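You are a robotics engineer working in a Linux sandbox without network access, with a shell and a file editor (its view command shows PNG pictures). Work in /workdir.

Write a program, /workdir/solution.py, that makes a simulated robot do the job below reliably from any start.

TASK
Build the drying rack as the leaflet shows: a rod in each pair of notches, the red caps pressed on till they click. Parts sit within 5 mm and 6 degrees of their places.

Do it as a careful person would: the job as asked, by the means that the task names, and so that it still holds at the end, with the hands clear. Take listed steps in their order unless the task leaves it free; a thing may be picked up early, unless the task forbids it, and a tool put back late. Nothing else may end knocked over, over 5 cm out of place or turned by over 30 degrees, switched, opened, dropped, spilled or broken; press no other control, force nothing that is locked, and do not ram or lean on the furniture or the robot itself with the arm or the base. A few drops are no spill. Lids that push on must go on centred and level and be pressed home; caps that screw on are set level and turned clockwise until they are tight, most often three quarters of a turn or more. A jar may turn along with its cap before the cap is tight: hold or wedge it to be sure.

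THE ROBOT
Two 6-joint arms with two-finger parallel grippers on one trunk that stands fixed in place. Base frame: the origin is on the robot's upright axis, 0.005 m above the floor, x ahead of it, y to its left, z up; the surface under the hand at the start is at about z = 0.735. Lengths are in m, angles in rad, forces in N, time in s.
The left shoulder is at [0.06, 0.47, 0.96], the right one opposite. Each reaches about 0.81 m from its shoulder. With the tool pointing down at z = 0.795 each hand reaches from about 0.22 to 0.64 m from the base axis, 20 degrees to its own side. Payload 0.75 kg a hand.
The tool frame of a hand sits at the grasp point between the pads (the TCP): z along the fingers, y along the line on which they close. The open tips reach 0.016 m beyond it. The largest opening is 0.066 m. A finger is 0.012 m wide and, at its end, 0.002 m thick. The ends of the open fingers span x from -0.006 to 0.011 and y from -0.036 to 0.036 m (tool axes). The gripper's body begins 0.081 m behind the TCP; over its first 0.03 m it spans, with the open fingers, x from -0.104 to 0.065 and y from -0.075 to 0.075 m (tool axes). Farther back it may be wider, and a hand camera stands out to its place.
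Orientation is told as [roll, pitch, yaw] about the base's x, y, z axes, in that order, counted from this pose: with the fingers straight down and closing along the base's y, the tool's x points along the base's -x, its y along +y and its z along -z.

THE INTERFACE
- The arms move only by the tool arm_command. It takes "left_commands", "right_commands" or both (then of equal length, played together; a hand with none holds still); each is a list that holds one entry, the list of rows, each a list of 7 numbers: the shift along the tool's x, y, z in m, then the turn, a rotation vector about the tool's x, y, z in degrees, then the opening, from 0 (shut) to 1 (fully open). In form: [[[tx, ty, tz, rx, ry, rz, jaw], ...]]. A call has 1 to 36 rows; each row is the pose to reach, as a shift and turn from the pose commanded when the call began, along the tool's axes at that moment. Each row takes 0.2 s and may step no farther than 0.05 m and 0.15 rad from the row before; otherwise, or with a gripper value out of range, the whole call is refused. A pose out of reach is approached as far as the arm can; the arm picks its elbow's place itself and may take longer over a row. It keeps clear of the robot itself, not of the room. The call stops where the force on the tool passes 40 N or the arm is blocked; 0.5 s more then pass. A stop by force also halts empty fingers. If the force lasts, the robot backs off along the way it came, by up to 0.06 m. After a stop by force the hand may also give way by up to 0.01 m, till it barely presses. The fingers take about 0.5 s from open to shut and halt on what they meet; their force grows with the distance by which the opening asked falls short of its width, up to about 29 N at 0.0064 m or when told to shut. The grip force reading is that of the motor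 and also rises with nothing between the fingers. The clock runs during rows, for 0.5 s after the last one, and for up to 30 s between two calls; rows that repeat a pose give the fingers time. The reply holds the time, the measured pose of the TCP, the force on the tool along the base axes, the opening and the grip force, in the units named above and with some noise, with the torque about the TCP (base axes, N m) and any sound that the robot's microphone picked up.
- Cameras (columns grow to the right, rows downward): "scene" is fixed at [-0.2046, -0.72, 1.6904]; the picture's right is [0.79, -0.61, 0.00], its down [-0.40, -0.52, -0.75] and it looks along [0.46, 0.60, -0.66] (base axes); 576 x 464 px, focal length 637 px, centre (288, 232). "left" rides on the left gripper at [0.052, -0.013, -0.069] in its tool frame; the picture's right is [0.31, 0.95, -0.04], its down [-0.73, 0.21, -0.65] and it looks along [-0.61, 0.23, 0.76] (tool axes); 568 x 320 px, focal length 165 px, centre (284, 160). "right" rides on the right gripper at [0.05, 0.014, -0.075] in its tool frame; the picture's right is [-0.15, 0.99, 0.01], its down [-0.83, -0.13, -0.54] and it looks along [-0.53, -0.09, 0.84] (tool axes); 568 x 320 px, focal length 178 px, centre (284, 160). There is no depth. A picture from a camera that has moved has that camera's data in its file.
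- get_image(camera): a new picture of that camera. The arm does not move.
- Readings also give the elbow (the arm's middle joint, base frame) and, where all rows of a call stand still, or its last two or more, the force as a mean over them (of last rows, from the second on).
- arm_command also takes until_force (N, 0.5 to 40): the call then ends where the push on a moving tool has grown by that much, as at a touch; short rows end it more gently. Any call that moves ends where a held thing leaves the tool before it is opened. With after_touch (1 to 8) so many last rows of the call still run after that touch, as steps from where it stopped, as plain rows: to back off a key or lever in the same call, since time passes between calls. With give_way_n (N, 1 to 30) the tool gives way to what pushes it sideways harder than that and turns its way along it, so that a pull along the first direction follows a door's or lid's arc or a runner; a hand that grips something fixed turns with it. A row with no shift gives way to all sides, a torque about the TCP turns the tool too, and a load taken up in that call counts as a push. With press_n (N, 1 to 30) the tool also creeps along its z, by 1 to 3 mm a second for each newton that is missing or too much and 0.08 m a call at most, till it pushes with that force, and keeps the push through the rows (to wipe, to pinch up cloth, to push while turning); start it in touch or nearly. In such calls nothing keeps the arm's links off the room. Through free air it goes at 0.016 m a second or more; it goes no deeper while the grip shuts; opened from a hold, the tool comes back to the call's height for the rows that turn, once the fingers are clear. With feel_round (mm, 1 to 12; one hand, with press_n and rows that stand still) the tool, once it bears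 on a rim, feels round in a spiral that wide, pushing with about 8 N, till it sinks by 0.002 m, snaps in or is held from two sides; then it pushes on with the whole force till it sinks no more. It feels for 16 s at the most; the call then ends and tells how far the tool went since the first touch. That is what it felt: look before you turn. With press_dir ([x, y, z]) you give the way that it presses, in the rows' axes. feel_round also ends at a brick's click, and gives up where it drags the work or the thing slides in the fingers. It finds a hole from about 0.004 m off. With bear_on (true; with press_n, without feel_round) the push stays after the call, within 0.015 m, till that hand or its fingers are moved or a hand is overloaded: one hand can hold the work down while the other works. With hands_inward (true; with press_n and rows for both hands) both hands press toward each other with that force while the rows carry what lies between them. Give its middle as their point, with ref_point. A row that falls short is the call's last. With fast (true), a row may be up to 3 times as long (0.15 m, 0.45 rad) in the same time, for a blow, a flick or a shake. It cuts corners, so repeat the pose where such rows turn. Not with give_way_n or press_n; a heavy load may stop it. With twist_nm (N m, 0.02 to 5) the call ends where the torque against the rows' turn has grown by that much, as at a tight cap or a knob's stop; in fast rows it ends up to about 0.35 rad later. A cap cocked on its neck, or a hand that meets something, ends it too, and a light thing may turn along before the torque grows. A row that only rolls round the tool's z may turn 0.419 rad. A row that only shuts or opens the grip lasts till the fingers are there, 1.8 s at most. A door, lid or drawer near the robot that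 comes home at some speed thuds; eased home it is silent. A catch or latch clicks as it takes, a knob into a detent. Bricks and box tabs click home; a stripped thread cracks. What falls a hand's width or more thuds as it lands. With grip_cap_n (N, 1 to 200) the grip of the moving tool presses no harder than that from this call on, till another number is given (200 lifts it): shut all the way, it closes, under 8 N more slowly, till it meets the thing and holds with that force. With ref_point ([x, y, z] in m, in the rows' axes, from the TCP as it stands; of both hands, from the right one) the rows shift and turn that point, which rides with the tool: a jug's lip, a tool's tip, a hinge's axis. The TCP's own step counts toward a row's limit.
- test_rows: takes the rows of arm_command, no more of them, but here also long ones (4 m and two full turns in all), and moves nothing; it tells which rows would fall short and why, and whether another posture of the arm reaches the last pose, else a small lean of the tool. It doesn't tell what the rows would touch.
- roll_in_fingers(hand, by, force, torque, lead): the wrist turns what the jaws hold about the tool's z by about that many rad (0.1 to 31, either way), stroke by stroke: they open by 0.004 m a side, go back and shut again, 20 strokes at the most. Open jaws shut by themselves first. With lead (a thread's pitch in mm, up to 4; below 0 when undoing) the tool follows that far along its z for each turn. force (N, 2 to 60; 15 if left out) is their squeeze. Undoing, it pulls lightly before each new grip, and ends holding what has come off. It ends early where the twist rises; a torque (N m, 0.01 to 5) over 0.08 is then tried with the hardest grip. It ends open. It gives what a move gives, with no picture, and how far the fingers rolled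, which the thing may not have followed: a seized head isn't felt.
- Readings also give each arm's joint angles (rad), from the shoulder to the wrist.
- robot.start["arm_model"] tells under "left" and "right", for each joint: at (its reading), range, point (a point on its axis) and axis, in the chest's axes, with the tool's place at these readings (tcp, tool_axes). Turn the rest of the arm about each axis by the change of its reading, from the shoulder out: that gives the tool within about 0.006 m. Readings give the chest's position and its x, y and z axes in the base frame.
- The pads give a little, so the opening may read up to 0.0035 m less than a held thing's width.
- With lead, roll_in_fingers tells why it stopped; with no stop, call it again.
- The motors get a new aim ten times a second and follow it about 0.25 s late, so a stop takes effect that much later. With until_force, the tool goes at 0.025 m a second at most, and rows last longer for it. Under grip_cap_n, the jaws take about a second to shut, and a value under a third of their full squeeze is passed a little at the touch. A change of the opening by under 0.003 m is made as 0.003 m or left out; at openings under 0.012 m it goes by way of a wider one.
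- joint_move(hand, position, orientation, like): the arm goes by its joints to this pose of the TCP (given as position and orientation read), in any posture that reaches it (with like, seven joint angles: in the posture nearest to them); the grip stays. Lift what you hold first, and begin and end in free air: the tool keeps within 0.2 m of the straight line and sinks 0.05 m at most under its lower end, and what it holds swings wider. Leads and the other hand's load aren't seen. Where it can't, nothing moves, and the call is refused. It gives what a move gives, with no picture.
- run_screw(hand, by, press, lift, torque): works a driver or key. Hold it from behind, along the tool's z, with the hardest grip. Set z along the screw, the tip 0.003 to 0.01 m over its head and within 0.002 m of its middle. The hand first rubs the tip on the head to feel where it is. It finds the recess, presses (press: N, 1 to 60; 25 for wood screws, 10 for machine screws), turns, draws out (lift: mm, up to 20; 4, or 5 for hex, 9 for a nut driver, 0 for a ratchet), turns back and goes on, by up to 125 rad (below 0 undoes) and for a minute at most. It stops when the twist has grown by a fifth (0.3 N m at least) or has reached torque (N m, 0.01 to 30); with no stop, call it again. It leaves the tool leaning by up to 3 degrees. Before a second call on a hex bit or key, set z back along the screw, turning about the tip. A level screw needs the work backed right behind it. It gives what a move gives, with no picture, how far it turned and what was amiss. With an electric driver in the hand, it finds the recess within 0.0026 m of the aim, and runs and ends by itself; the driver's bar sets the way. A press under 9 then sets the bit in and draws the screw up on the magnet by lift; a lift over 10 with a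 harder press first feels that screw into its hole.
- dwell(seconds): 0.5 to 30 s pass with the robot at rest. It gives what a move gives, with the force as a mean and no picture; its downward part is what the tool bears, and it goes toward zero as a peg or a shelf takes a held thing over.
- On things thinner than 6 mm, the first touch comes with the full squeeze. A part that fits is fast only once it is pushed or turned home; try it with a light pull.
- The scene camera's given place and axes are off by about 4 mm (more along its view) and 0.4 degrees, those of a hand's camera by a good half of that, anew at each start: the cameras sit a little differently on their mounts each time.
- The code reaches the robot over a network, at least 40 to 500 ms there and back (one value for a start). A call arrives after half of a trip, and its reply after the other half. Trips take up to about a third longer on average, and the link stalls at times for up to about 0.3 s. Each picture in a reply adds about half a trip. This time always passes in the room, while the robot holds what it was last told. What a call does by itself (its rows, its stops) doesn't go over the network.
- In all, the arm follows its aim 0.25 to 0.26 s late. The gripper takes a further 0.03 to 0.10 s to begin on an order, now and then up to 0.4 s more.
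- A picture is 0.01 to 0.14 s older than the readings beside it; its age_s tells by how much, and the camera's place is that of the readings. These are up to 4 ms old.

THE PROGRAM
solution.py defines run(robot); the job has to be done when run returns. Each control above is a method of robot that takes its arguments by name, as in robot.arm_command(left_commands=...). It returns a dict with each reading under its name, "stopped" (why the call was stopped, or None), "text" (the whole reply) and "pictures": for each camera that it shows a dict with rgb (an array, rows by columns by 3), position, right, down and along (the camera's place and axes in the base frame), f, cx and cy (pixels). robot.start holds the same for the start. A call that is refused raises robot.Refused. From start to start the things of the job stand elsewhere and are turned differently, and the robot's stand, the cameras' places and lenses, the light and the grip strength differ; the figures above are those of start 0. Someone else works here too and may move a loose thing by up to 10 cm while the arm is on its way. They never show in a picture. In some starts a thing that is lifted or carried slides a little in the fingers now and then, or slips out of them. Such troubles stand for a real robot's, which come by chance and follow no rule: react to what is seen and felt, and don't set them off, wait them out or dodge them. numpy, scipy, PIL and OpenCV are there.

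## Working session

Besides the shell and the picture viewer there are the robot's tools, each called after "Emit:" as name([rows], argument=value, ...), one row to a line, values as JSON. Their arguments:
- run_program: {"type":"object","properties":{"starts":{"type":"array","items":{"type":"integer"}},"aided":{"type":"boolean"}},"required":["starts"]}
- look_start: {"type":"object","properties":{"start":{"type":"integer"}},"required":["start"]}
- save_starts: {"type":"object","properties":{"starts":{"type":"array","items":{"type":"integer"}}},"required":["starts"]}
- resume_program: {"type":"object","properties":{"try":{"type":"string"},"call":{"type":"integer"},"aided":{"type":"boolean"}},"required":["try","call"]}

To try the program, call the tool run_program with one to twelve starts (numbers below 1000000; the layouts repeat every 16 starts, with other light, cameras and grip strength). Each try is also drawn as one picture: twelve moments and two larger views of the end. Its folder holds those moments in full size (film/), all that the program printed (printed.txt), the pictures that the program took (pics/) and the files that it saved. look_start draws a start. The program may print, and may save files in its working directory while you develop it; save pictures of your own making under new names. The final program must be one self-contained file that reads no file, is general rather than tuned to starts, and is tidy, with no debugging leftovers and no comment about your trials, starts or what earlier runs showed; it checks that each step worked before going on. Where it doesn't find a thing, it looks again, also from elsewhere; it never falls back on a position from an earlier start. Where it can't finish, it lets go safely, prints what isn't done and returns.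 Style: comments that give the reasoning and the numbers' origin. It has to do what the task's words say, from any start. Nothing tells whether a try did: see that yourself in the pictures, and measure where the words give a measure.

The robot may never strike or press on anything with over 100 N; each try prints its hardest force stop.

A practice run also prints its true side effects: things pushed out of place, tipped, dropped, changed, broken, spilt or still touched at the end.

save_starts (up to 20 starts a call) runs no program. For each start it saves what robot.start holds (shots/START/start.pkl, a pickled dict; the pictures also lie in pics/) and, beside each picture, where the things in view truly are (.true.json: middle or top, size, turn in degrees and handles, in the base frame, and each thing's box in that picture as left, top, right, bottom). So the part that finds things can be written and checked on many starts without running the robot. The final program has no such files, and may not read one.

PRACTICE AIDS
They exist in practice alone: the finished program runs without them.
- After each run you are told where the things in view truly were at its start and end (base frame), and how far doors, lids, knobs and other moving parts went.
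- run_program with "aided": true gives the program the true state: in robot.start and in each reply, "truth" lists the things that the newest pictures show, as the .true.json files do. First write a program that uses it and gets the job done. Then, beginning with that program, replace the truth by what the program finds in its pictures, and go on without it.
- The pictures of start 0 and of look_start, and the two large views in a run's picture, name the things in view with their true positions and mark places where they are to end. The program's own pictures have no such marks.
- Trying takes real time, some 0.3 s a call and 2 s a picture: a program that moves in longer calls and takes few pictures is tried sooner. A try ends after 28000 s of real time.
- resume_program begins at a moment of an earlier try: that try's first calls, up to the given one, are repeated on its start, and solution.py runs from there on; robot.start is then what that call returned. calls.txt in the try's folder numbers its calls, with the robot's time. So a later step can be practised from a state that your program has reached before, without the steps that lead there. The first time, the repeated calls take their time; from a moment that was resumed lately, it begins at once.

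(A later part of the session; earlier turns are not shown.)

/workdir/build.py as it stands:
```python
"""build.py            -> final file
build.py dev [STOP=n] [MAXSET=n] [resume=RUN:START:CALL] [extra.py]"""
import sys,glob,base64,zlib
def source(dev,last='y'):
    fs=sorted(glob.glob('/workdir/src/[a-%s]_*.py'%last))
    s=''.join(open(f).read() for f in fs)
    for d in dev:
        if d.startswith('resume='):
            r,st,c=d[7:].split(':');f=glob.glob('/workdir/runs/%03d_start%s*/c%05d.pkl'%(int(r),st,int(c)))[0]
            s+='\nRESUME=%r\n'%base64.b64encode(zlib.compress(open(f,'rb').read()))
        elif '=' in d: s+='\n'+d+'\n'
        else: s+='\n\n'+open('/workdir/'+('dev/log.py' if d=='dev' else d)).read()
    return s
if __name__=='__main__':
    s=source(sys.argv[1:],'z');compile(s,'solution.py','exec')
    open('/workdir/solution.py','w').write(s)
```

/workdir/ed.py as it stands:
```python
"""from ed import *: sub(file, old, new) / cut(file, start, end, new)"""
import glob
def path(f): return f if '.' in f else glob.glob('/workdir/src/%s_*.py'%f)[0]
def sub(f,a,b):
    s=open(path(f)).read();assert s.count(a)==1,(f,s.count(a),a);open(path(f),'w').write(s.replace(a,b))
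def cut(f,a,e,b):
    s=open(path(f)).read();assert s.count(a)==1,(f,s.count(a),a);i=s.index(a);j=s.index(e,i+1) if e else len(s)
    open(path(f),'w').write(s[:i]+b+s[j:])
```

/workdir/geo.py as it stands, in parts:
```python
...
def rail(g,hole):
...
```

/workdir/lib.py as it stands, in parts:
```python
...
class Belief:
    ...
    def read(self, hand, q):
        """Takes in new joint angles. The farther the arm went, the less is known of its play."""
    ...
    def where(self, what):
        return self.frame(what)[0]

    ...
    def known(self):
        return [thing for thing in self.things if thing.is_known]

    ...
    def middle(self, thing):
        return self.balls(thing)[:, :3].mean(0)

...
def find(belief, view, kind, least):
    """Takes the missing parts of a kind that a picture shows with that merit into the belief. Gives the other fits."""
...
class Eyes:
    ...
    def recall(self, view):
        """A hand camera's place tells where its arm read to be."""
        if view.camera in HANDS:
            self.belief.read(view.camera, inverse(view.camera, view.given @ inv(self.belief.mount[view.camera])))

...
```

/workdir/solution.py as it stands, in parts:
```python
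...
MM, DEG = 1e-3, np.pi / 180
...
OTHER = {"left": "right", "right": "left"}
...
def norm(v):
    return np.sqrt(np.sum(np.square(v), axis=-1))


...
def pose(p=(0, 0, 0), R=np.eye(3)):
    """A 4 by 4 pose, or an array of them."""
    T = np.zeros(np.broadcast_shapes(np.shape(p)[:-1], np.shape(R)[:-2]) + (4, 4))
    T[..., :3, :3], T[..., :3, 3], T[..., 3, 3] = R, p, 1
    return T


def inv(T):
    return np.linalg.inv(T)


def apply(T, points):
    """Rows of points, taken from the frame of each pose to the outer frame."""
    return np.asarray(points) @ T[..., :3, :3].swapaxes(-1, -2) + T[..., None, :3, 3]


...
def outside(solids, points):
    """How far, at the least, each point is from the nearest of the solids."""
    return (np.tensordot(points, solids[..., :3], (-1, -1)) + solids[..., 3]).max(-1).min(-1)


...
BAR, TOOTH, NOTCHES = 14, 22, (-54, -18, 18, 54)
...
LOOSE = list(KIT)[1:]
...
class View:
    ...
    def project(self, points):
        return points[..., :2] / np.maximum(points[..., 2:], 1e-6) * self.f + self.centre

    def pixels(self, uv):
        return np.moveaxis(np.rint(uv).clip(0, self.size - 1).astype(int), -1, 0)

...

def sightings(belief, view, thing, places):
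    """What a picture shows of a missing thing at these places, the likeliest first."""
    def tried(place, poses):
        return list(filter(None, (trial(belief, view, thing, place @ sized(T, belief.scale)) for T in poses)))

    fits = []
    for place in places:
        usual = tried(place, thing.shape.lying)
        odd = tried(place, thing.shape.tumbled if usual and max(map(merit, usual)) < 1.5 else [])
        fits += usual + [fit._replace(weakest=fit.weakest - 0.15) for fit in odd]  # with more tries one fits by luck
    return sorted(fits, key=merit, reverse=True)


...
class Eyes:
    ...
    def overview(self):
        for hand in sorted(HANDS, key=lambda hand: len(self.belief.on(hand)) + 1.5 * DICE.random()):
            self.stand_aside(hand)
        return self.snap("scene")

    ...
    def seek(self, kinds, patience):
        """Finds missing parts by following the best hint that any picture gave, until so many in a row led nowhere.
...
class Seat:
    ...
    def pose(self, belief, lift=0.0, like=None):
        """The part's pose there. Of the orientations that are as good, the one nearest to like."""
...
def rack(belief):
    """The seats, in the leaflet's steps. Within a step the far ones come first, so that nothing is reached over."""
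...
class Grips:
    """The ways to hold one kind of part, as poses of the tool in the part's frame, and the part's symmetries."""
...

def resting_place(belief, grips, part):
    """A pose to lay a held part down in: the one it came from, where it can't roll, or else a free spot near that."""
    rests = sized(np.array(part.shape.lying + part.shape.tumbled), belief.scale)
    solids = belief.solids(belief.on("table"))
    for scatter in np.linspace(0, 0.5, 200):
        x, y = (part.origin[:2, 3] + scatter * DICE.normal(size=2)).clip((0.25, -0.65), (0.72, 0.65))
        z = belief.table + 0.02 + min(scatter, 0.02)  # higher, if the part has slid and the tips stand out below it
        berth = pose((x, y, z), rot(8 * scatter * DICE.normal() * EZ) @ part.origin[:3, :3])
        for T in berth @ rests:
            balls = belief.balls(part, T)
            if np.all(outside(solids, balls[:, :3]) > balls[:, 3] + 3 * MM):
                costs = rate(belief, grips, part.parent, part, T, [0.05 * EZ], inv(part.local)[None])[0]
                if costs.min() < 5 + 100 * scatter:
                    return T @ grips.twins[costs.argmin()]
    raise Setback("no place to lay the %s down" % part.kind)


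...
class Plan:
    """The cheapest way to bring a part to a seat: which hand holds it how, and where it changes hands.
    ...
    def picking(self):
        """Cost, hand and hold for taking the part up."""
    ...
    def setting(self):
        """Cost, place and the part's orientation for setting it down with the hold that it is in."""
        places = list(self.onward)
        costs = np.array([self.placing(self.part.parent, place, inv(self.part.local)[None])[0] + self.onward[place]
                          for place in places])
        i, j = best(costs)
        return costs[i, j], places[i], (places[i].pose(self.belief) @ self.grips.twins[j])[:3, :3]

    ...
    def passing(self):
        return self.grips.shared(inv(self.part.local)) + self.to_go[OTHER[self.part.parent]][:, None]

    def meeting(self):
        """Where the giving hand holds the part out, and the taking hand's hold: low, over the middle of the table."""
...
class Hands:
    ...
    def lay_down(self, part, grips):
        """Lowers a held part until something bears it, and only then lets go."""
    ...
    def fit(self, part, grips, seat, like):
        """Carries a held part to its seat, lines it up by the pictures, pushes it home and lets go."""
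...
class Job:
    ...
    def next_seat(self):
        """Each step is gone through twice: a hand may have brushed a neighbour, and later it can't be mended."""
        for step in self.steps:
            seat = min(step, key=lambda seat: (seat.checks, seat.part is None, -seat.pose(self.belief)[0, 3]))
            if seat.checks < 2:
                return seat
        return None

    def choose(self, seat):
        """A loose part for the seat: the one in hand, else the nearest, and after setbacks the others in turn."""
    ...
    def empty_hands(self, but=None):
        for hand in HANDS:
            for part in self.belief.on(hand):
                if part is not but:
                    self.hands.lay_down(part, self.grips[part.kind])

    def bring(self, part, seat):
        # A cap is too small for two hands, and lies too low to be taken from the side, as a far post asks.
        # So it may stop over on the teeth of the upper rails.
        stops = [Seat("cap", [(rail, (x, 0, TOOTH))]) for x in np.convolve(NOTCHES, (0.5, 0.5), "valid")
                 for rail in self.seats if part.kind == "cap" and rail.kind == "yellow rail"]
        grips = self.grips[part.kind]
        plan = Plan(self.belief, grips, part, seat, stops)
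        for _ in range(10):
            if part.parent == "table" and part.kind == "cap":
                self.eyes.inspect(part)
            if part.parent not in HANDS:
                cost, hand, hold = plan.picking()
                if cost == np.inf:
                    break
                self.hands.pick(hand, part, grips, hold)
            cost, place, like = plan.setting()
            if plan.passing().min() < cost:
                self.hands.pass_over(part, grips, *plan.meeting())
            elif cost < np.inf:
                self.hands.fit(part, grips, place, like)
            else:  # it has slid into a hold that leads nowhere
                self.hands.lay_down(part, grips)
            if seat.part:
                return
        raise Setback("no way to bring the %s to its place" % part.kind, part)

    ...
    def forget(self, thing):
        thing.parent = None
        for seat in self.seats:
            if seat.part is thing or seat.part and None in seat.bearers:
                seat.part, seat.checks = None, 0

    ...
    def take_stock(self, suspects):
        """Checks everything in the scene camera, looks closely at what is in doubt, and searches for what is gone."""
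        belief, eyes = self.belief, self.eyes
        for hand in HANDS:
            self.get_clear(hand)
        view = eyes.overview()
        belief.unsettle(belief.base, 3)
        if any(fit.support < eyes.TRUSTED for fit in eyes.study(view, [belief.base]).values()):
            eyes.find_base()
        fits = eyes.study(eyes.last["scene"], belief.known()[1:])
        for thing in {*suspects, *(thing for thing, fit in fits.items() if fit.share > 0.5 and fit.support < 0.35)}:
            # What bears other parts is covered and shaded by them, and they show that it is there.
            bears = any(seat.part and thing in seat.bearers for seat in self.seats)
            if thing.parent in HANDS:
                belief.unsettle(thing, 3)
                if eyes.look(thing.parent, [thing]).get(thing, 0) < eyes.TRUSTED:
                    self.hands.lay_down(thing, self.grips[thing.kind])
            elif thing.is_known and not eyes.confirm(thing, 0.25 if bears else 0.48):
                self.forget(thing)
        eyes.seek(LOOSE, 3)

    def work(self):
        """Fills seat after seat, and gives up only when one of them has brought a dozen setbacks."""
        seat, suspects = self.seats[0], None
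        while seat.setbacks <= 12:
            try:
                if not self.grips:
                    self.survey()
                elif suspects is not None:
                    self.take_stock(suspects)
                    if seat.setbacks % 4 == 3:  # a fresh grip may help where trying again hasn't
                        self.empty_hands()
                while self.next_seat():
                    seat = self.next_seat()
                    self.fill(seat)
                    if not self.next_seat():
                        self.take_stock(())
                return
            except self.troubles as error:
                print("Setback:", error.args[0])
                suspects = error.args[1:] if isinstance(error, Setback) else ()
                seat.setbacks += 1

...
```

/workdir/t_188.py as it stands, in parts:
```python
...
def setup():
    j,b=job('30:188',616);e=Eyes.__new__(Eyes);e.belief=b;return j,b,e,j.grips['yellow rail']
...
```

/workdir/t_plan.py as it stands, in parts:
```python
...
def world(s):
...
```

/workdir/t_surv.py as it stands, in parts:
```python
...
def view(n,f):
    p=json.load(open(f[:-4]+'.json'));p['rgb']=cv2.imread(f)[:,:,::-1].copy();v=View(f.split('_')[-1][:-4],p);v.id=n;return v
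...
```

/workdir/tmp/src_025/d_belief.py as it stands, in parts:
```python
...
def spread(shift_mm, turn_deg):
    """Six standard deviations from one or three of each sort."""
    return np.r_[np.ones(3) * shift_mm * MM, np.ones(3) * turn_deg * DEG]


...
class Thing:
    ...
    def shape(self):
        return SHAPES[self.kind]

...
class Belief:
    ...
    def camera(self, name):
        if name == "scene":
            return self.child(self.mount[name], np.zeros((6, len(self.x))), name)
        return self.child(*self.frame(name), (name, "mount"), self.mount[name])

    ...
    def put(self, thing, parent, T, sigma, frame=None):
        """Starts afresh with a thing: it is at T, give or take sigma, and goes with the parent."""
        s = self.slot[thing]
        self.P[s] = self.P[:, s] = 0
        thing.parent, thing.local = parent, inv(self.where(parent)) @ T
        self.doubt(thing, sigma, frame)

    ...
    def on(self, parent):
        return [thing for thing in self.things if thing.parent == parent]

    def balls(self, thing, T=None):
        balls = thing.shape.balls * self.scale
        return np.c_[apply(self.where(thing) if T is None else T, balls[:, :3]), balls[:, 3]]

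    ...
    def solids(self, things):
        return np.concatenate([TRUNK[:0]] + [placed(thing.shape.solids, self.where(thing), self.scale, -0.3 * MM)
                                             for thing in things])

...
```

```bash
cd /workdir && cat > e1.py <<'EOF'
from ed import *
sub('e','''def sightings(belief, view, thing, places):
''','''def shows_teeth(belief, view, rail, T):
    """Whether the upper face of a rail at T is notched. Its outline won't tell: that is the same upside down."""
    top = np.linspace((-72, 0, BAR / 2), (72, 0, BAR / 2), 37) + T[2, :3] * (0, 11, BAR / 2)
    x, y = view.pixels(view.project(apply(inv(belief.camera(view.camera)[0]) @ T, top * MM * belief.scale)))
    painted = view.paint[rail.shape.paint][y, x] > 0.5
    steps = abs(np.diff(np.log(view.colour[y, x, 0] + 10))) * painted[1:] * painted[:-1]
    return np.sum(steps > 0.09) >= 6  # of ten flanks; they change the brightness by 13 % or more, grain by 2 to 6 %


def sightings(belief, view, thing, places):
''')
sub('e','''        fits += usual + [fit._replace(''','''        odd = [fit for fit in odd if "rail" not in thing.kind or not shows_teeth(belief, view, thing, fit.pose)]
        fits += usual + [fit._replace(''')
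sub('i','''def resting_place(belief, grips, part):
''','''def sure_table(belief):
    """The table's edges aren't known, but there is table between the places where things lie or have lain."""
    corners = []
    for thing in belief.things:
        berth = belief.berth(thing) if thing.parent == "table" else thing.origin
        if berth is not None:
            x, y = thing.shape.length / 2, thing.shape.width / 2
            corners += list(apply(berth, list(itertools.product((-x, x), (-y, y), (0,))))[:, :2])
    return ConvexHull(corners).equations


def resting_place(belief, grips, part):
''')
sub('i','''    solids = belief.solids(belief.on("table"))
    for scatter in np.linspace(0, 0.5, 200):
''','''    solids, borders = belief.solids(belief.on("table")), sure_table(belief)
    for scatter in np.linspace(0, 0.5, 1500):
''')
sub('i','''            if np.all(outside(solids, balls[:, :3]) > balls[:, 3] + 3 * MM):
''','''            overhang = (balls[:, :2] @ borders[:, :2].T + borders[:, 2]).max()
            if overhang < 0.015 and np.all(outside(solids, balls[:, :3]) > balls[:, 3] + 3 * MM):
''')
sub('k','''    def bring(self, part, seat):
''','''    def start_afresh(self, part):
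        """Lays a held part down and finds it anew, in case it isn't the way round that it seemed to be."""
        self.hands.lay_down(part, self.grips[part.kind])
        self.forget(part)
        self.eyes.overview()
        self.eyes.seek([part.kind], 4)

    def bring(self, part, seat):
''')
sub('k','''                    self.hands.lay_down(thing, self.grips[thing.kind])
''','''                    self.start_afresh(thing)
''')
sub('k','''                    if seat.setbacks % 4 == 3:  # a fresh grip may help where trying again hasn't
                        self.empty_hands()
''','''                    if seat.setbacks % 4 == 3:  # a fresh grip may help where trying again hasn't
                        for part in self.belief.on("left") + self.belief.on("right"):
                            self.start_afresh(part)
''')
EOF
python e1.py && python build.py && awk 'length>120' solution.py | wc -l; grep -n -A2 "def on(" src/d_belief.py; grep -n "^OPPONENTS" -A2 src/*.py; cat > t_rest.py <<'EOF'
from t_plan import *
for s in map(int,sys.argv[1:]):
    b=world(s);j=Job.__new__(Job);j.belief=b;j.steps=rack(b);j.seats=sum(j.steps,[]);G={k:Grips(b,k) for k in LOOSE};o=str(s)
    while (seat:=j.next_seat()):
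        part=j.choose(seat);g=G[part.kind];part.origin=b.berth(part)
        if j.seats.index(seat) not in (0,7,8,13,17,18):
          p=Plan(b,g,part,seat);c,h,H=p.picking()
          while c<np.inf:
            part.parent,part.local=h,inv(H);t=time.time()
            try: T=resting_place(b,g,part);w='%d'%(100*norm((b.berth(part,T)-part.origin)[:2,3]))
            except Setback: w='NONE'
            o+=' %s%s:%s/%.0fs'%(part.kind[0],h[0].upper(),w,time.time()-t)
            if not p.passing().min()<p.setting()[0]: break
            X,H=p.meeting();h=OTHER[h]
        b.put(part,b.base,seat.pose(b),spread(0,0));seat.part=part;seat.checks=2
    print(o,flush=True)
EOF
(OMP_NUM_THREADS=1 timeout 550 python t_rest.py 0 5 12 > tmp/r_a.txt 2>&1 & OMP_NUM_THREADS=1 timeout 550 python t_rest.py 2 8 13 > tmp/r_b.txt 2>&1; wait); cat tmp/r_a.txt tmp/r_b.txt
```

```text
0
187:    def on(self, parent):
188-        return [thing for thing in self.things if thing.parent == parent]
189-
src/e_vision.py:5:OPPONENTS = np.float32([[0.33, 1, 0.5], [0.33, -1, 0.5], [0.33, 0, -1]])  # brightness and two colour differences
src/e_vision.py-6-DICE = np.random.default_rng(0)
src/e_vision.py-7-
MB 81
0 pR:0/0s pR:0/0s pL:8/1s pR:0/0s tR:0/0s tL:30/1s tR:0/0s tL:25/2s rL:0/0s rL:0/0s yR:0/0s yR:0/0s yL:24/4s cR:0/0s cR:0/0s rL:0/0s rL:0/0s
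5 pR:0/0s pL:22/1s pR:0/0s pR:0/0s tR:0/0s tL:28/1s tR:0/0s rL:0/0s rR:43/0s rL:0/0s yR:0/0s yL:44/2s yR:0/0s cR:0/0s cR:0/0s cR:0/0s rL:0/0s rR:25/0s rL:0/0s
12 pR:0/0s pL:23/1s pR:0/0s pR:0/0s tR:0/0s tL:41/1s tR:0/0s rL:0/0s rL:0/0s yR:0/0s yL:42/1s yR:0/0s cR:0/0s cR:0/0s rL:0/0s rL:0/0s
MB 81
2 pR:0/0s pR:0/0s pL:4/0s pR:0/0s tL:0/0s tR:0/0s tR:0/0s tL:18/1s rL:0/0s rL:0/0s yR:0/0s yR:0/0s yL:8/1s cR:0/0s cR:0/0s rL:0/0s rL:0/0s
8 pR:0/0s pR:0/0s pR:0/0s tR:0/0s tL:16/1s tR:0/0s rL:0/0s rR:43/0s rL:0/0s yR:0/0s yL:29/2s yR:0/0s cR:0/0s cR:0/0s cR:0/0s rL:0/0s rR:15/0s rL:0/0s
13 pR:0/0s pR:0/0s pL:23/1s pR:0/0s tR:0/0s tR:0/0s tL:28/2s rL:0/0s rL:0/0s yR:0/0s yR:0/0s yL:25/4s cR:0/0s rL:0/0s rL:0/0s
```

```bash
cd /workdir && cat > t_188d.py <<'EOF'
from t_188 import *
AS=np.array([.25,.5,1.1,0,1.54,0]);real=lib.shows_teeth
for name,fn in(('old',lambda *a:False),('new',real)):
  lib.shows_teeth=fn
  for n in (59,62,74):
    o=[]
    for k in range(8):
        j,b,e,g=setup();b.read('left',AS);b.opening['right']=.066
        for t in b.known()[1:]: t.parent=None
        v=view(n);e.recall(v);find(b,v,'yellow rail',1.2)
        o.append(' '.join('%d:%+.0f'%(b.middle(t)[0]*100,b.where(t)[2,2]) for t in b.known()[1:]))
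    print(name,n,o,flush=True)
EOF
OMP_NUM_THREADS=1 timeout 570 python t_188d.py
```

```text
old 59 ['', '', '', '', '', '', '', '']
old 62 ['37:+1', '37:-1', '36:-1', '37:-1', '37:+1', '37:-1', '37:+1', '37:-1']
old 74 ['41:+1', '41:+1', '41:+1', '41:+1', '41:+1', '41:+1', '41:+1', '41:+1']
new 59 ['', '', '', '', '', '', '', '']
new 62 ['37:+1', '37:+1', '37:+1', '37:+1', '37:+1', '37:+1', '37:+1', '37:+1']
new 74 ['41:+1', '41:+1', '41:+1', '41:+1', '41:+1', '41:+1', '41:+1', '41:+1']
```

```bash
cd /workdir && ./lg 30 188 881 1190 'step|travel' | grep -v "see v" | cut -c1-130 | head -70; ./lg 30 188 925 965 | cut -c1-130
```

```text
881 SEAT 15 cap [45.6 14.5 94.2] base [519.7 10.7 741.2] 82.3 scale .9941
883 INSPECTED cap7 z [0 0 1.0] rims [18.0]
883 TAKE right cap7 at[ 0  0 15] z[-.6  .2 -.8] x[ .7 -.2 -.6] toolz [.2 -.6 -.8]
893 took o20.8 grip 32.2
895 FIT right cap7
898 measured cap7 h [32.5] aside .3 turn 1.2 sd [.4 .8 .4]
901 measured cap7 h [6.3] aside .9 turn .4 sd [.2 .5 .4]
908 measured cap7 h [-.4] aside .6 turn .3 sd [.2 .7 .4]
913 TAKE left cap7 at[ 0  0 15] z[-.  -1.  -.3] x[-.   .3 -1. ] toolz [0 -1.0 -.3]
924 took o20.8 grip 31.7
926 FIT left cap7
932 measured cap7 h [40.9] aside 11.2 turn .8 sd [.7 .5 .5]
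936 measured cap7 h [17.2] aside .6 turn .7 sd [.5 .3 .4]
943 measured cap7 h [11.3] aside 1.5 turn .8 sd [.7 .7 .5]
950 measured cap7 h [17.4] aside .4 turn 1.0 sd [.6 .6 .5]
958 measured cap7 h [11.1] aside 1.2 turn 1.0 sd [1.1 1.0 .7]
966 measured cap7 h [15.5] aside 1.5 turn .7 sd [.5 .9 .6]
975 measured cap7 h [11.1] aside .2 turn .8 sd [1.0 1.2 .7]
981 measured cap7 h [18.5] aside 1.1 turn .4 sd [.7 .3 .4]
990 measured cap7 h [12.0] aside 1.3 turn 1.4 sd [1.1 .9 .6]
997 measured cap7 h [17.5] aside 1.7 turn .7 sd [.4 .7 .5]
1006 measured cap7 h [11.4] aside .5 turn 1.0 sd [1.0 1.1 .6]
1014 measured cap7 h [17.0] aside 3.9 turn 1.5 sd [.4 .8 .5]
1023 measured cap7 h [11.4] aside 1.5 turn 1.2 sd [1.0 1.1 .7]
1024 SETBACK in fit the cap doesn't go in
1024 STOCK
1028 SEEK 3 missing []
1028 SEAT 15 cap [45.8 13.8 94.2] base [519.3 10.4 740.9] 82.5 scale .9944
1028 FIT left cap7
1033 measured cap7 h [39.7] aside 1.7 turn .9 sd [.8 .4 .5]
1036 measured cap7 h [15.4] aside .1 turn .4 sd [.6 .4 .5]
1044 measured cap7 h [9.1] aside .2 turn .7 sd [.8 .8 .6]
1049 measured cap7 h [16.1] aside .9 turn .2 sd [.6 .7 .6]
1061 measured cap7 h [9.0] aside .5 turn .8 sd [1.1 1.1 .7]
1072 measured cap7 h [18.5] aside 2.7 turn 1.0 sd [.5 .7 .5]
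1086 measured cap7 h [9.1] aside 1.2 turn .8 sd [.7 .9 .7]
1096 measured cap7 h [17.6] aside .4 turn .1 sd [.5 .8 .6]
1106 measured cap7 h [9.8] aside 1.2 turn .8 sd [1.0 1.1 .7]
1116 measured cap7 h [16.2] aside 4.0 turn .3 sd [.8 .9 .7]
1125 measured cap7 h [10.0] aside 2.8 turn 1.2 sd [1.1 1.1 .8]
1136 measured cap7 h [17.5] aside 2.0 turn .2 sd [.4 .9 .6]
1145 measured cap7 h [10.1] aside 1.4 turn .8 sd [1.0 1.2 .8]
1146 SETBACK in fit the cap doesn't go in
1146 STOCK
1150 SEEK 3 missing []
1150 SEAT 15 cap [45.7 14.0 94.3] base [519.3 10.5 740.8] 82.4 scale .9944
1150 FIT left cap7
1159 measured cap7 h [41.0] aside 1.8 turn .4 sd [.7 1.2 1.0]
1162 measured cap7 h [17.9] aside 3.2 turn .1 sd [.4 .3 .4]
1170 measured cap7 h [3.1] aside .9 turn .7 sd [.6 .3 .4]
1174 PRESS left
1187 TEXT arm_command  heard: snap
1190 SEAT 13 cap [42.2 -10.2 94.1] base [519.6 10.5 740.7] 82.4 scale .9944
925 step l z249.3 off [-.7 .5 3.5 0 -.4 .1]  F [.8 -1.4 -1.2] o20.8
926 step l z287.6 off [0 -.1 .1 -.3 -.2 -.1]  F [1.1 -.3 -2.2] o20.8
926 FIT left cap7
927 travel l fit [44.7 14.6 100.4] q [-1.0 .2 1.9 1.5 .9 -2.0] off 1.5
928 see v282 scene  base0 .82/664(.5,.1) yell4 .65/441(.8,.1) post19 .31/28(.6,.1) cap7 .70/49(3.2,1.9)
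929 see v283 left  yell4 .81/660(1.0,.2) post19 .78/57(2.7,2.2) cap7 .59/163(.8,.9)
930 travel r vantage [44.4 5.2 105.5] q [.9 .6 .9 .1 1.0 -2.4] off 2.8
932 see v284 right  base0 .87/589(.7,.1) yell4 .72/604(.8,.3) post19 .46/106(3.8,1.3) cap7 .78/57(.9,.3)
932 measured cap7 h [40.9] aside 11.2 turn .8 sd [.7 .5 .5]
933 step l z235.8 off [-1.2 -1.8 1.3 -.4 -.2 0]  F [-1.5 1.9 -.2] o20.8
934 step l z237.6 off [0 -.1 -.5 0 .2 -.2]  F [-1.5 1.2 .2] o20.8
935 see v285 left  yell4 .59/590(.7,.1) post19 .46/183(.7,.1) cap7 .54/163(.3,.8)
936 see v286 right  base0 .87/602(.1,0) yell4 .72/569(.1,.1) post19 .35/78(.1,0) cap7 .67/51(.6,.2)
936 measured cap7 h [17.2] aside .6 turn .7 sd [.5 .3 .4]
937 step l z235.7 off [.5 2.1 -1.8 .2 .3 .3] push 0 F [-.1 -.8 .6] o20.8
938 step l z231.7 off [.7 .5 1.1 -.2 -.3 0] push 1.5 F [1.0 .2 2.7] o20.8
939 step l z231.3 off [.1 1.5 -2.6 -.4 .5 .4] push 1.5 F [.1 .1 5.6] o20.8
940 step l z231.2 off [0 1.6 -2.8 -.4 .5 .3] push 3.0 F [-.4 .7 8.7] o20.8
941 step l z231.6 off [-.1 -.2 -.4 -.4 0 .2] push 0 F [-.1 .6 1.6] o20.8
942 see v287 left  yell4 .64/559(1.3,.1) post19 .33/188(1.3,.1) cap7 .46/146(.8,.4)
943 see v288 right  base0 .87/595(.6,.1) yell4 .74/561(.5,.1) post19 .51/76(1.4,.1) cap7 .70/48(.9,.4)
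943 measured cap7 h [11.3] aside 1.5 turn .8 sd [.7 .7 .5]
944 step l z237.9 off [-.6 -.3 -.8 .2 .1 -.2] push 0 F [.3 -.5 -1.8] o20.8
945 step l z235.8 off [1.2 .5 1.2 0 -.2 .2]  F [.3 -2.5 -1.0] o20.8
946 step l z237.4 off [.3 -.2 -.4 0 .2 -.1]  F [.2 .8 -.7] o20.8
947 see v289 left  yell4 .62/621(.3,.1) post19 .41/178(.4,.1) cap7 .56/162(.3,1.1)
948 see v290 right  base0 .87/599(.2,0) yell4 .71/572(.3,.1) post19 .48/71(.7,.1) cap7 .66/51(.3,.2)
949 travel r vantage [49.5 4.0 103.0] q [.7 .7 .9 .9 .9 -2.8] off 2.4
950 see v291 right  base0 .86/333(2.0,.3) yell4 .76/599(1.0,.2) post19 .35/127(2.0,.3) cap7 .75/53(.8,.3)
950 measured cap7 h [17.4] aside .4 turn 1.0 sd [.6 .6 .5]
951 step l z234.0 off [1.1 0 0 -.3 0 -.2] push 0 F [-.1 .2 .1] o20.8
952 step l z231.5 off [.4 1.5 -.5 0 .3 .1] push 0 F [-.2 -.6 2.3] o20.8
953 step l z231.3 off [-.1 1.4 -2.7 -.5 .3 .2] push 0 F [-.4 .4 4.4] o20.8
954 step l z231.3 off [-.1 1.4 -3.0 -.4 .3 .1] push 1.5 F [.3 0 3.8] o20.8
955 step l z231.1 off [-.3 1.6 -2.8 -.4 .5 .3] push 3.0 F [.4 .4 5.0] o20.8
956 step l z231.5 off [-.1 -.1 -.3 -.5 0 .1] push 0 F [-.4 .1 1.4] o20.8
957 see v292 left  yell4 .63/578(.8,.1) post19 .34/155(.7,.1) cap7 .48/140(.9,.1)
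958 see v293 right  base0 .87/331(.2,.1) yell4 .73/586(.3,0) post19 .40/103(.3,.1) cap7 .73/53(.9,.3)
958 measured cap7 h [11.1] aside 1.2 turn 1.0 sd [1.1 1.0 .7]
959 step l z238.4 off [0 -.4 -1.6 .3 .1 -.1] push 0 F [.7 .8 -2.0] o20.8
960 step l z235.9 off [.3 .1 1.1 -.2 -.1 0]  F [-1.2 1.2 .3] o20.8
961 see v294 left  yell4 .62/617(.2,0) post19 .42/184(.2,0) cap7 .55/163(.4,.2)
962 see v295 right  base0 .87/334(.3,.1) yell4 .74/593(.2,.1) post19 .44/117(.4,.1) cap7 .72/53(.6,.2)
963 travel r vantage [43.9 4.5 106.5] q [.9 .4 1.2 .3 .5 -2.5] off 3.8
964 see v296 right  base0 .88/342(.3,.1) yell4 .71/657(.4,.1) post19 .47/30(.2,.2) cap7 .78/45(.3,.1)
965 travel r vantage [49.2 1.5 106.5] q [.6 .7 .8 .7 1.1 -2.0] off 1.7
```

```bash
cd /workdir && ls && wc -l src/*.py solution.py && grep -n "doesn't go in" -n src/*.py && df -h . | tail -1 && ls runs 2>/dev/null | tail -5
```

```text
build.py
col.py
dev
e1.py
ed.py
ends.py
exp1.py
exp2.py
exp3.py
exp4.py
exp5.py
explib.py
fake.py
fit1.py
fit2.py
fit3.py
fit4.py
fit5.py
geo.py
grip.py
lg
lib.py
mont.py
off.py
ov.py
pics
runs
sheet.py
shots
show.py
solution.py
src
src_old
st.py
start0
t1.py
t_188.py
t_188b.py
t_188c.py
t_188d.py
t_base.py
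t_block.py
t_cal.py
t_cap.py
t_cap2.py
t_close.py
t_drift.py
t_find.py
t_find2.py
t_find3.py
t_find4.py
t_flip.py
t_hue.py
t_joint.py
t_near.py
t_plan.py
t_reach.py
t_red.py
t_rest.py
t_rim.py
t_rim2.py
t_route.py
t_servo.py
t_shape.py
t_sight.py
t_slide.py
t_stat.py
t_stiff.py
t_surv.py
t_teeth.py
t_took.py
t_top.py
t_tr.py
t_tr2.py
tmp
tr.py
zoom.py
zv.py
    93 src/a_math.py
   135 src/b_arm.py
   168 src/c_parts.py
   229 src/d_belief.py
   330 src/e_vision.py
   244 src/f_motion.py
   239 src/g_looking.py
    75 src/h_seats.py
   261 src/i_plan.py
   245 src/j_hands.py
   204 src/k_job.py
  2223 solution.py
  4446 total
src/j_hands.py:207:            raise Setback("the %s doesn't go in" % part.kind)
/dev/vda        252G   20G   62G  24% /
029_start187
029_start188
029_start189
029_start190
030_start188
```

```bash
cd /workdir && cat src/k_*.py
```

```text
# ---------------------------------------------------------------- the job

class Job:
    def __init__(self, robot):
        self.belief = Belief()
        self.arms = Arms(robot, self.belief)
        self.eyes = Eyes(robot, self.belief, self.arms)
        self.hands = Hands(self.belief, self.arms, self.eyes)
        self.steps = rack(self.belief)
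        self.seats = [seat for step in self.steps for seat in step]
        self.grips = {}
        self.troubles = Setback, robot.Refused, np.linalg.LinAlgError

    def survey(self):
        belief = self.belief
        self.eyes.calibrate()
        self.eyes.seek(LOOSE, 4)
        self.grips = {kind: Grips(belief, kind) for kind in LOOSE}

    def next_seat(self):
        """Each step is gone through twice: a hand may have brushed a neighbour, and later it can't be mended."""
        for step in self.steps:
            seat = min(step, key=lambda seat: (seat.checks, seat.part is None, -seat.pose(self.belief)[0, 3]))
            if seat.checks < 2:
                return seat
        return None

    def choose(self, seat):
        """A loose part for the seat: the one in hand, else the nearest, and after setbacks the others in turn."""
        belief = self.belief
        seated = [other.part for other in self.seats]
        loose = [part for part in belief.known() if part.kind == seat.kind and part not in seated]
        if not loose:
            self.eyes.overview()
            self.eyes.seek([seat.kind], 16)
            raise Setback("a %s had to be searched for" % seat.kind)
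        loose.sort(key=lambda part: min(norm(belief.middle(part) - shoulder) for shoulder in SHOULDER.values()))
        return next((part for part in loose if part.parent != "table"), loose[seat.setbacks // 2 % len(loose)])

    def empty_hands(self, but=None):
        for hand in HANDS:
            for part in self.belief.on(hand):
                if part is not but:
                    self.hands.lay_down(part, self.grips[part.kind])

    def start_afresh(self, part):
        """Lays a held part down and finds it anew, in case it isn't the way round that it seemed to be."""
        self.hands.lay_down(part, self.grips[part.kind])
        self.forget(part)
        self.eyes.overview()
        self.eyes.seek([part.kind], 4)

    def bring(self, part, seat):
        # A cap is too small for two hands, and lies too low to be taken from the side, as a far post asks.
        # So it may stop over on the teeth of the upper rails.
        stops = [Seat("cap", [(rail, (x, 0, TOOTH))]) for x in np.convolve(NOTCHES, (0.5, 0.5), "valid")
                 for rail in self.seats if part.kind == "cap" and rail.kind == "yellow rail"]
        grips = self.grips[part.kind]
        plan = Plan(self.belief, grips, part, seat, stops)
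        for _ in range(10):
            if part.parent == "table" and part.kind == "cap":
                self.eyes.inspect(part)
            if part.parent not in HANDS:
                cost, hand, hold = plan.picking()
                if cost == np.inf:
                    break
                self.hands.pick(hand, part, grips, hold)
            cost, place, like = plan.setting()
            if plan.passing().min() < cost:
                self.hands.pass_over(part, grips, *plan.meeting())
            elif cost < np.inf:
                self.hands.fit(part, grips, place, like)
            else:  # it has slid into a hold that leads nowhere
                self.hands.lay_down(part, grips)
            if seat.part:
                return
        raise Setback("no way to bring the %s to its place" % part.kind, part)

    def is_home(self, seat):
        """Whether the pictures show a part in its seat. One that seems not to be is given a second look."""
        for cameras in ((*HANDS, "scene"), ()):
            self.hands.measure(seat.part, seat, 1.2 * MM, cameras)
            if seat.holds_home(self.belief, seat.part):
                return True
            self.belief.unsettle(seat.part, 2)
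        return False

    def fill(self, seat):
        """Does what is left to do for a seat, and checks it: by sight, or for a cap by its click."""
        belief, part = self.belief, seat.part or self.choose(seat)
        self.empty_hands(but=part)
        if part.parent is belief.base and seat.holds_home(belief, part):  # later pictures may have lifted a doubt
            seat.part = part
        if not seat.part:
            seat.clicks = self.arms.clicks
            self.bring(part, seat)
        elif seat.checks:
            belief.unsettle(part, 0.7)
        if seat.kind == "cap":
            if self.arms.clicks == seat.clicks:
                self.hands.press(part, seat, *Plan(belief, self.grips["cap"], part, seat).pressing())
            if self.arms.clicks == seat.clicks:
                raise Setback("the cap didn't click", part)
        elif not self.is_home(seat):
            seat.part, seat.checks = None, 0
            raise Setback("the %s isn't home" % seat.kind, part)
        seat.checks += 1

    def forget(self, thing):
        thing.parent = None
        for seat in self.seats:
            if seat.part is thing or seat.part and None in seat.bearers:
                seat.part, seat.checks = None, 0

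    def get_clear(self, hand):
        """After a setback: gives up a part that is gone, and moves off whatever the hand is close to."""
        belief, arms = self.belief, self.arms
        belief.bound_for[hand] = []
        for part in belief.on(hand):
            if not self.hands.holds(hand):
                self.forget(part)
        if hand in arms.astray:
            arms.anchor(hand)
        if not belief.on(hand) and not arms.jaws[hand]:
            arms.grip(hand, max(0.03, belief.opening[hand] + 0.01))
        room = Room(belief, hand)
        for _ in range(7):
            T = belief.where(hand)
            ways = np.array([shifted(T, 0.02 * EZ)] + [T @ pose(-0.02 * EZ)] * (not belief.on(hand)))
            q = inverse(hand, shifted(ways, -belief[hand, "stand"]))
            if room.gaps(belief.posture(hand))[0] > 0.012 or not in_range(q, 0).any():
                break
            arms.step(hand, ways[(room.gaps(q) + in_range(q, 0)).argmax()], 0)

    def take_stock(self, suspects):
        """Checks everything in the scene camera, looks closely at what is in doubt, and searches for what is gone."""
        belief, eyes = self.belief, self.eyes
        for hand in HANDS:
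            self.get_clear(hand)
        view = eyes.overview()
        belief.unsettle(belief.base, 3)
        if any(fit.support < eyes.TRUSTED for fit in eyes.study(view, [belief.base]).values()):
            eyes.find_base()
        fits = eyes.study(eyes.last["scene"], belief.known()[1:])
        for thing in {*suspects, *(thing for thing, fit in fits.items() if fit.share > 0.5 and fit.support < 0.35)}:
            # What bears other parts is covered and shaded by them, and they show that it is there.
            bears = any(seat.part and thing in seat.bearers for seat in self.seats)
            if thing.parent in HANDS:
                belief.unsettle(thing, 3)
                if eyes.look(thing.parent, [thing]).get(thing, 0) < eyes.TRUSTED:
                    self.start_afresh(thing)
            elif thing.is_known and not eyes.confirm(thing, 0.25 if bears else 0.48):
                self.forget(thing)
        eyes.seek(LOOSE, 3)

    def work(self):
        """Fills seat after seat, and gives up only when one of them has brought a dozen setbacks."""
        seat, suspects = self.seats[0], None
        while seat.setbacks <= 12:
            try:
                if not self.grips:
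                    self.survey()
                elif suspects is not None:
                    self.take_stock(suspects)
                    if seat.setbacks % 4 == 3:  # a fresh grip may help where trying again hasn't
                        for part in self.belief.on("left") + self.belief.on("right"):
                            self.start_afresh(part)
                while self.next_seat():
                    seat = self.next_seat()
                    self.fill(seat)
                    if not self.next_seat():
                        self.take_stock(())
                return
            except self.troubles as error:
                print("Setback:", error.args[0])
                suspects = error.args[1:] if isinstance(error, Setback) else ()
                seat.setbacks += 1

    def leave(self):
        """Leaves nothing in the hands and both arms clear of the work, and tells what isn't done."""
        for _ in range(4):
            try:
                for hand in HANDS:
                    self.get_clear(hand)
                self.empty_hands()
                self.eyes.overview()
                break
            except self.troubles as error:
                print("Setback:", error.args[0])
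        undone = [seat.kind for seat in self.seats if not seat.checks]
        for kind in dict.fromkeys(undone):
            print("Not done: %d of the %d %ss." % (undone.count(kind), KIT[kind], kind))
        if not undone:
            print("The rack is built, and all caps have clicked.")


def run(robot):
    job = Job(robot)
    try:
        job.work()
    finally:
        job.leave()
```

```bash
cd /workdir && cat src/j_*.py
```

```text
# ---------------------------------------------------------------- handling

class Hands:
    """Takes parts up, passes them over and sets them in, with a look before and after each move that matters."""

    NEAR = 0.023  # back from the grip by this much, the fingertips are just clear of a part

    def __init__(self, belief, arms, eyes):
        self.belief, self.arms, self.eyes = belief, arms, eyes

    def holds(self, hand):
        return self.belief.opening[hand] > 0.004

    def check_hold(self, hand, part):
        if not self.holds(hand):
            raise Setback("the %s has left the %s hand" % (part.kind, hand))

    def back_off(self, hand, opening):
        """Opens just enough, and leaves along the fingers."""
        self.arms.ease(hand)
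        self.arms.grip(hand, opening)
        self.belief.loosen(hand)
        T = self.belief.where(hand)
        for back in (self.NEAR, STANDOFF):
            self.arms.step(hand, T @ pose(-back * EZ), 0)

    def let_go(self, part, grips, parent, T, sigma):
        """The part is booked to its new place first, so that it isn't taken for lost if the hand snags on leaving."""
        hand = part.parent
        self.belief.put(part, parent, T, sigma)
        self.belief.bound_for[hand] = []
        self.back_off(hand, grips.opening)

    def take(self, hand, part, grips, hold):
        """Closes a hand on a part that lies somewhere or is held out by the other hand."""
        belief, arms = self.belief, self.arms

        def tool(back):
            return belief.where(part) @ hold @ pose(-back * EZ)

        def pinches():
            return pinch_gap(belief, grips, part, belief.where(hand)[None])[0] < 2.5 * MM

        wide = Room(belief, hand).gaps(inverse(hand, tool(STANDOFF)), Arms.FULL_OPENING)[0] > 0.012
        arms.grip(hand, Arms.FULL_OPENING if wide else grips.opening)
        arms.travel(hand, tool(STANDOFF))
        belief.unsettle(part)
        for _ in range(2):
            if self.eyes.look(hand, [part]).get(part, 0) < Eyes.TRUSTED:
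                raise Setback("the %s isn't where it was seen" % part.kind, part)
            arms.grip(hand, grips.opening)
            arms.settle(hand, tool(self.NEAR), 1.3 * MM, [PAD], 4)
        try:
            arms.step(hand, tool(0.006))  # the rest of the way slowly: a tray's rim may be in it
            arms.settle(hand, tool(0), MM, [PAD], 3)
            for rise in (MM, 2 * MM, 3 * MM):
                if pinches():
                    arms.step(hand, shifted(tool(0), rise * EZ))
            if pinches() or arms.off(hand, tool(0), [PAD]) > 3 * MM:
                raise Setback("the fingers don't get round the %s" % part.kind)
            arms.grip(hand, 0)
            # On a full grip the pads give by 1 to 2 mm, on a bare edge by more. The task allows for up to 3.5 mm.
            if not -0.5 * MM < grips.width - belief.opening[hand] < np.clip(len(part.snags), 2.4, 4) * MM:
                raise Setback("the fingers haven't closed squarely on the %s" % part.kind, part)
        except Setback:
            part.snags.append(tool(0))
            arms.trim[hand] *= 0.3  # what was learnt against an obstacle is wrong
            self.back_off(hand, grips.opening)
            raise
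        part.snags.clear()
        # Closing has centred the part and squared it between the pads.
        slip = gap(pose(PAD), inv(belief.where(hand)) @ tool(0) @ pose(PAD)) * (1, 0, 1, 0, 1, 0)
        T = belief.where(hand) @ advanced(pose(PAD), slip) @ pose(-PAD) @ inv(hold)
        belief.put(part, hand, T, spread((1.5, 0.8, 1.5), (0.6, 1.2, 0.6)), belief.where(hand))

    def pick(self, hand, part, grips, hold):
        if part.parent == "table":
            part.origin = self.belief.berth(part)
        self.eyes.stand_aside(OTHER[hand])
        self.take(hand, part, grips, hold)
        T = self.belief.where(hand)
        for by in way_out(self.belief, part):
            self.arms.step(hand, shifted(T, by))
        self.check_hold(hand, part)

    def lay_down(self, part, grips):
        """Lowers a held part until something bears it, and only then lets go."""
        belief, arms, hand = self.belief, self.arms, part.parent
        T = resting_place(belief, grips, part)
        tool = T @ inv(part.local)
        self.eyes.stand_aside(OTHER[hand])
        arms.travel(hand, shifted(tool, 0.05 * EZ))
        arms.settle(hand, shifted(tool, 0.025 * EZ), 1.5 * MM)
        height, push = np.inf, 0
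        while push < 4:
            height, before = belief.where(hand)[2, 3] - tool[2, 3], height
            push += 2 * (before - height < 1.5 * MM)
            arms.step(hand, shifted(tool, (height - 4 * MM) * EZ), push)
        self.let_go(part, grips, "table", T, spread(4, 3))

    def pass_over(self, part, grips, offer, hold):
        giver = part.parent
        self.eyes.stand_aside(OTHER[giver])
        self.arms.travel(giver, offer)
        self.check_hold(giver, part)
        self.belief.unsettle(part)
        for camera in ("scene", giver):
            self.eyes.look(camera, [part])
        self.take(OTHER[giver], part, grips, hold)
        self.back_off(giver, grips.opening + 0.008)

    def measure(self, part, seat, accuracy, cameras):
        """Looks, from more sides if need be, until it is known to within accuracy how a part stands to its seat."""
        belief, support = self.belief, {part: 0}
        mouths = np.c_[seat.points(belief), np.zeros(len(seat.mates))]
        around = [thing for thing in belief.on(belief.base) if apart(mouths, belief.balls(thing)) < 0.015]
        things = [thing for thing in dict.fromkeys([belief.base, *around, *seat.bearers]) if thing is not part] + [part]
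        for views_left in (3, 2, 1, 0):
            for camera in cameras:
                for thing, value in self.eyes.look(camera, things).items():
                    support[thing] = max(value, support.get(thing, 0))
            lift = np.clip(seat.misfit(belief, part)[0].mean(), 0, seat.hover)
            doubts = [(*np.linalg.eigh(belief.uncertainty(part, bearer, point)), point)
                      for bearer, point in zip(seat.bearers, seat.points(belief, min(lift, seat.ledges[0])))]
            variances, axes, worst = max(doubts, key=lambda doubt: doubt[0][2])
            # A bearer may be covered by now, or half in shadow, but it mustn't be plainly absent.
            unseen = [part] * int(support[part] < Eyes.TRUSTED) + [b for b in seat.bearers if support.get(b, 1) < 0.25]
            if not views_left or not unseen and variances[2] < (accuracy * (1.6 - 0.2 * views_left)) ** 2:
                break
            spots = np.r_[seat.points(belief, seat.ledges[0] if part.kind == "post" else min(lift, seat.ledges[0])),
                          [worst] * (len(doubts) - 1) or np.zeros((0, 3))]
            points = np.r_[(spots + np.linspace(-0.01, 0.03, 5)[:, None, None] * EZ).reshape(-1, 3),
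                           belief.landmarks(part)[::3]]
            cameras = []
            for hand in self.eyes.free_hands(worst):
                if self.eyes.vantage(hand, points, things, 0.11, lambda q, sight: -0.3 * abs(sight @ axes[:, 2])):
                    cameras = [hand]
                    break
        if unseen:
            raise Setback("the %s isn't where it should be" % unseen[0].kind, unseen[0])

    def sink(self, hand, part, seat, tool):
        """Lowers a part in short steps until it goes no farther: gently on a ledge or at home, firmly in between."""
        belief, push = self.belief, 0.0
        height = seat.misfit(belief, part)[0].mean()
        for _ in range(45):
            most = seat.force if 2 * MM < height < seat.ledges[-1] - 3 * MM else min(seat.force, 3)
            stride = np.clip(abs(height - np.r_[seat.ledges, 0]).min() - 2 * MM, 3 * MM, 14 * MM)
            self.arms.step(hand, tool(height - stride), min(push, most))
            self.check_hold(hand, part)
            height, before = seat.misfit(belief, part)[0].mean(), height
            if height < (seat.rest or -5 * MM):
                break
            if before - height > 1.5 * MM:
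                push *= 0.6 if height > 0.012 else 1
            elif push >= most:
                break
            else:
                push = 1.7 * push + 1.5

    def fit(self, part, grips, seat, like):
        """Carries a held part to its seat, lines it up by the pictures, pushes it home and lets go."""
        belief, arms, hand = self.belief, self.arms, part.parent
        miss = np.zeros(3)

        def tool(lift):
            return shifted(seat.pose(belief, lift, like), miss) @ inv(part.local)

        def line_up(lift):
            mouths = apply(inv(tool(lift)), seat.points(belief, lift))
            arms.settle(hand, tool(lift), 0.4 * seat.leeway, mouths)

        self.eyes.stand_aside(OTHER[hand])
        arms.travel(hand, tool(seat.hover))
        way_down = np.array([tool(seat.hover / 2), tool(0), tool(0) @ pose(-STANDOFF * EZ)])
        belief.bound_for[hand] = inverse(hand, way_down)
        for thing in {part, belief.base, *seat.bearers}:
            belief.unsettle(thing)
        self.measure(part, seat, 0.35 * seat.leeway, ("scene", hand))
        lift = seat.ledges[0] + 0.005
        for attempt in range(6):
            line_up(lift)
            belief.unsettle(part, 0.3)
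            self.measure(part, seat, 0.3 * seat.leeway, HANDS)
            line_up(lift)
            self.sink(hand, part, seat, tool)
            if seat.rest and arms.clicks > seat.clicks:
                break
            arms.ease(hand)
            for thing in {part, belief.base, *seat.bearers}:
                belief.unsettle(thing, 0.4)
            self.measure(part, seat, 1.5 * MM, HANDS)
            heights, aside, _ = seat.misfit(belief, part)
            # An end that is held a little high settles by itself, and far down a guide there's only the right way.
            down = heights.min() < seat.rest + 2.5 * MM and heights.max() < seat.rest + 4.5 * MM
            if down and aside < 3 * MM + 0.03 * seat.ledges[-1]:
                break
            # What the pictures get wrong they get wrong again, so each new try is aimed a little differently.
            miss = np.r_[DICE.normal(size=2), 0] * 0.3 * MM * attempt
            lift = 0.005 + min(seat.ledges[seat.ledges > heights.max() - 0.006], default=seat.ledges[0])
            if heights.max() < seat.ledges[-1] - 0.03 and aside < 5 * MM:
                lift = heights.max() + 0.01
            arms.step(hand, shifted(belief.where(hand), (lift - heights.min()) * EZ), 0)
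        else:
            raise Setback("the %s doesn't go in" % part.kind)
        # Let go of, it settles; which way round it lies makes no difference from here on.
        slide = (belief.where(part) - seat.pose(belief))[:3, 3] * (0.5, 0.5, 0)
        seat.part = part
        self.let_go(part, grips, belief.base, shifted(seat.pose(belief, 0.3 * seat.rest), slide), spread(0.8, 0.3))

    def press(self, part, seat, hand, touch):
        """Presses a cap with the fingertips, harder and harder until it clicks. The pads would slip on it.

        The tips stand 9 mm apart, just within its flat top: on a single point the post would lean away.
        """
        belief, arms = self.belief, self.arms

        def tool(height):
            return pose(np.r_[belief.middle(part)[:2], height]) @ touch

        def level():
            return belief.where(hand)[2, 3] - touch[2, 3]

        self.eyes.stand_aside(OTHER[hand])
        arms.travel(hand, tool(seat.pose(belief, seat.hover)[2, 3]))
        belief.unsettle(part, 0.7)
        for _ in range(2):
            if self.eyes.look(hand, [belief.base, part]).get(part, 1) < 0.33:
                raise Setback("the cap isn't on its post", part)
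            arms.grip(hand, 0.009 * belief.scale)
            arms.settle(hand, tool(belief.where(part)[2, 3] + 0.006), 1.5 * MM, [TIPS.mean(0)], 3)
        # The task tells of 5 to 25 N. The reading has the joints' friction in it, and at 40 N the arm stops by itself.
        for push in (0, 1, 2, 4, 8, 13, 17, 20, 23, 26, 29, 32, 35):
            arms.step(hand, tool(level() - 2.5 * MM), push)
            slid_off = level() < seat.pose(belief)[2, 3] - 0.005
            hard = norm(arms.reply[hand + "_wrist_force"]) > 34 + 2 * seat.setbacks
            if arms.clicks > seat.clicks or slid_off or hard:
                break
        arms.ease(hand)
        arms.step(hand, tool(level() + 0.035), 0)
        arms.grip(hand, Arms.FULL_OPENING)
        for thing in belief.on(belief.base):  # the posts have play in their sockets, and may lean anew
            belief.unsettle(thing, 0.7)
```

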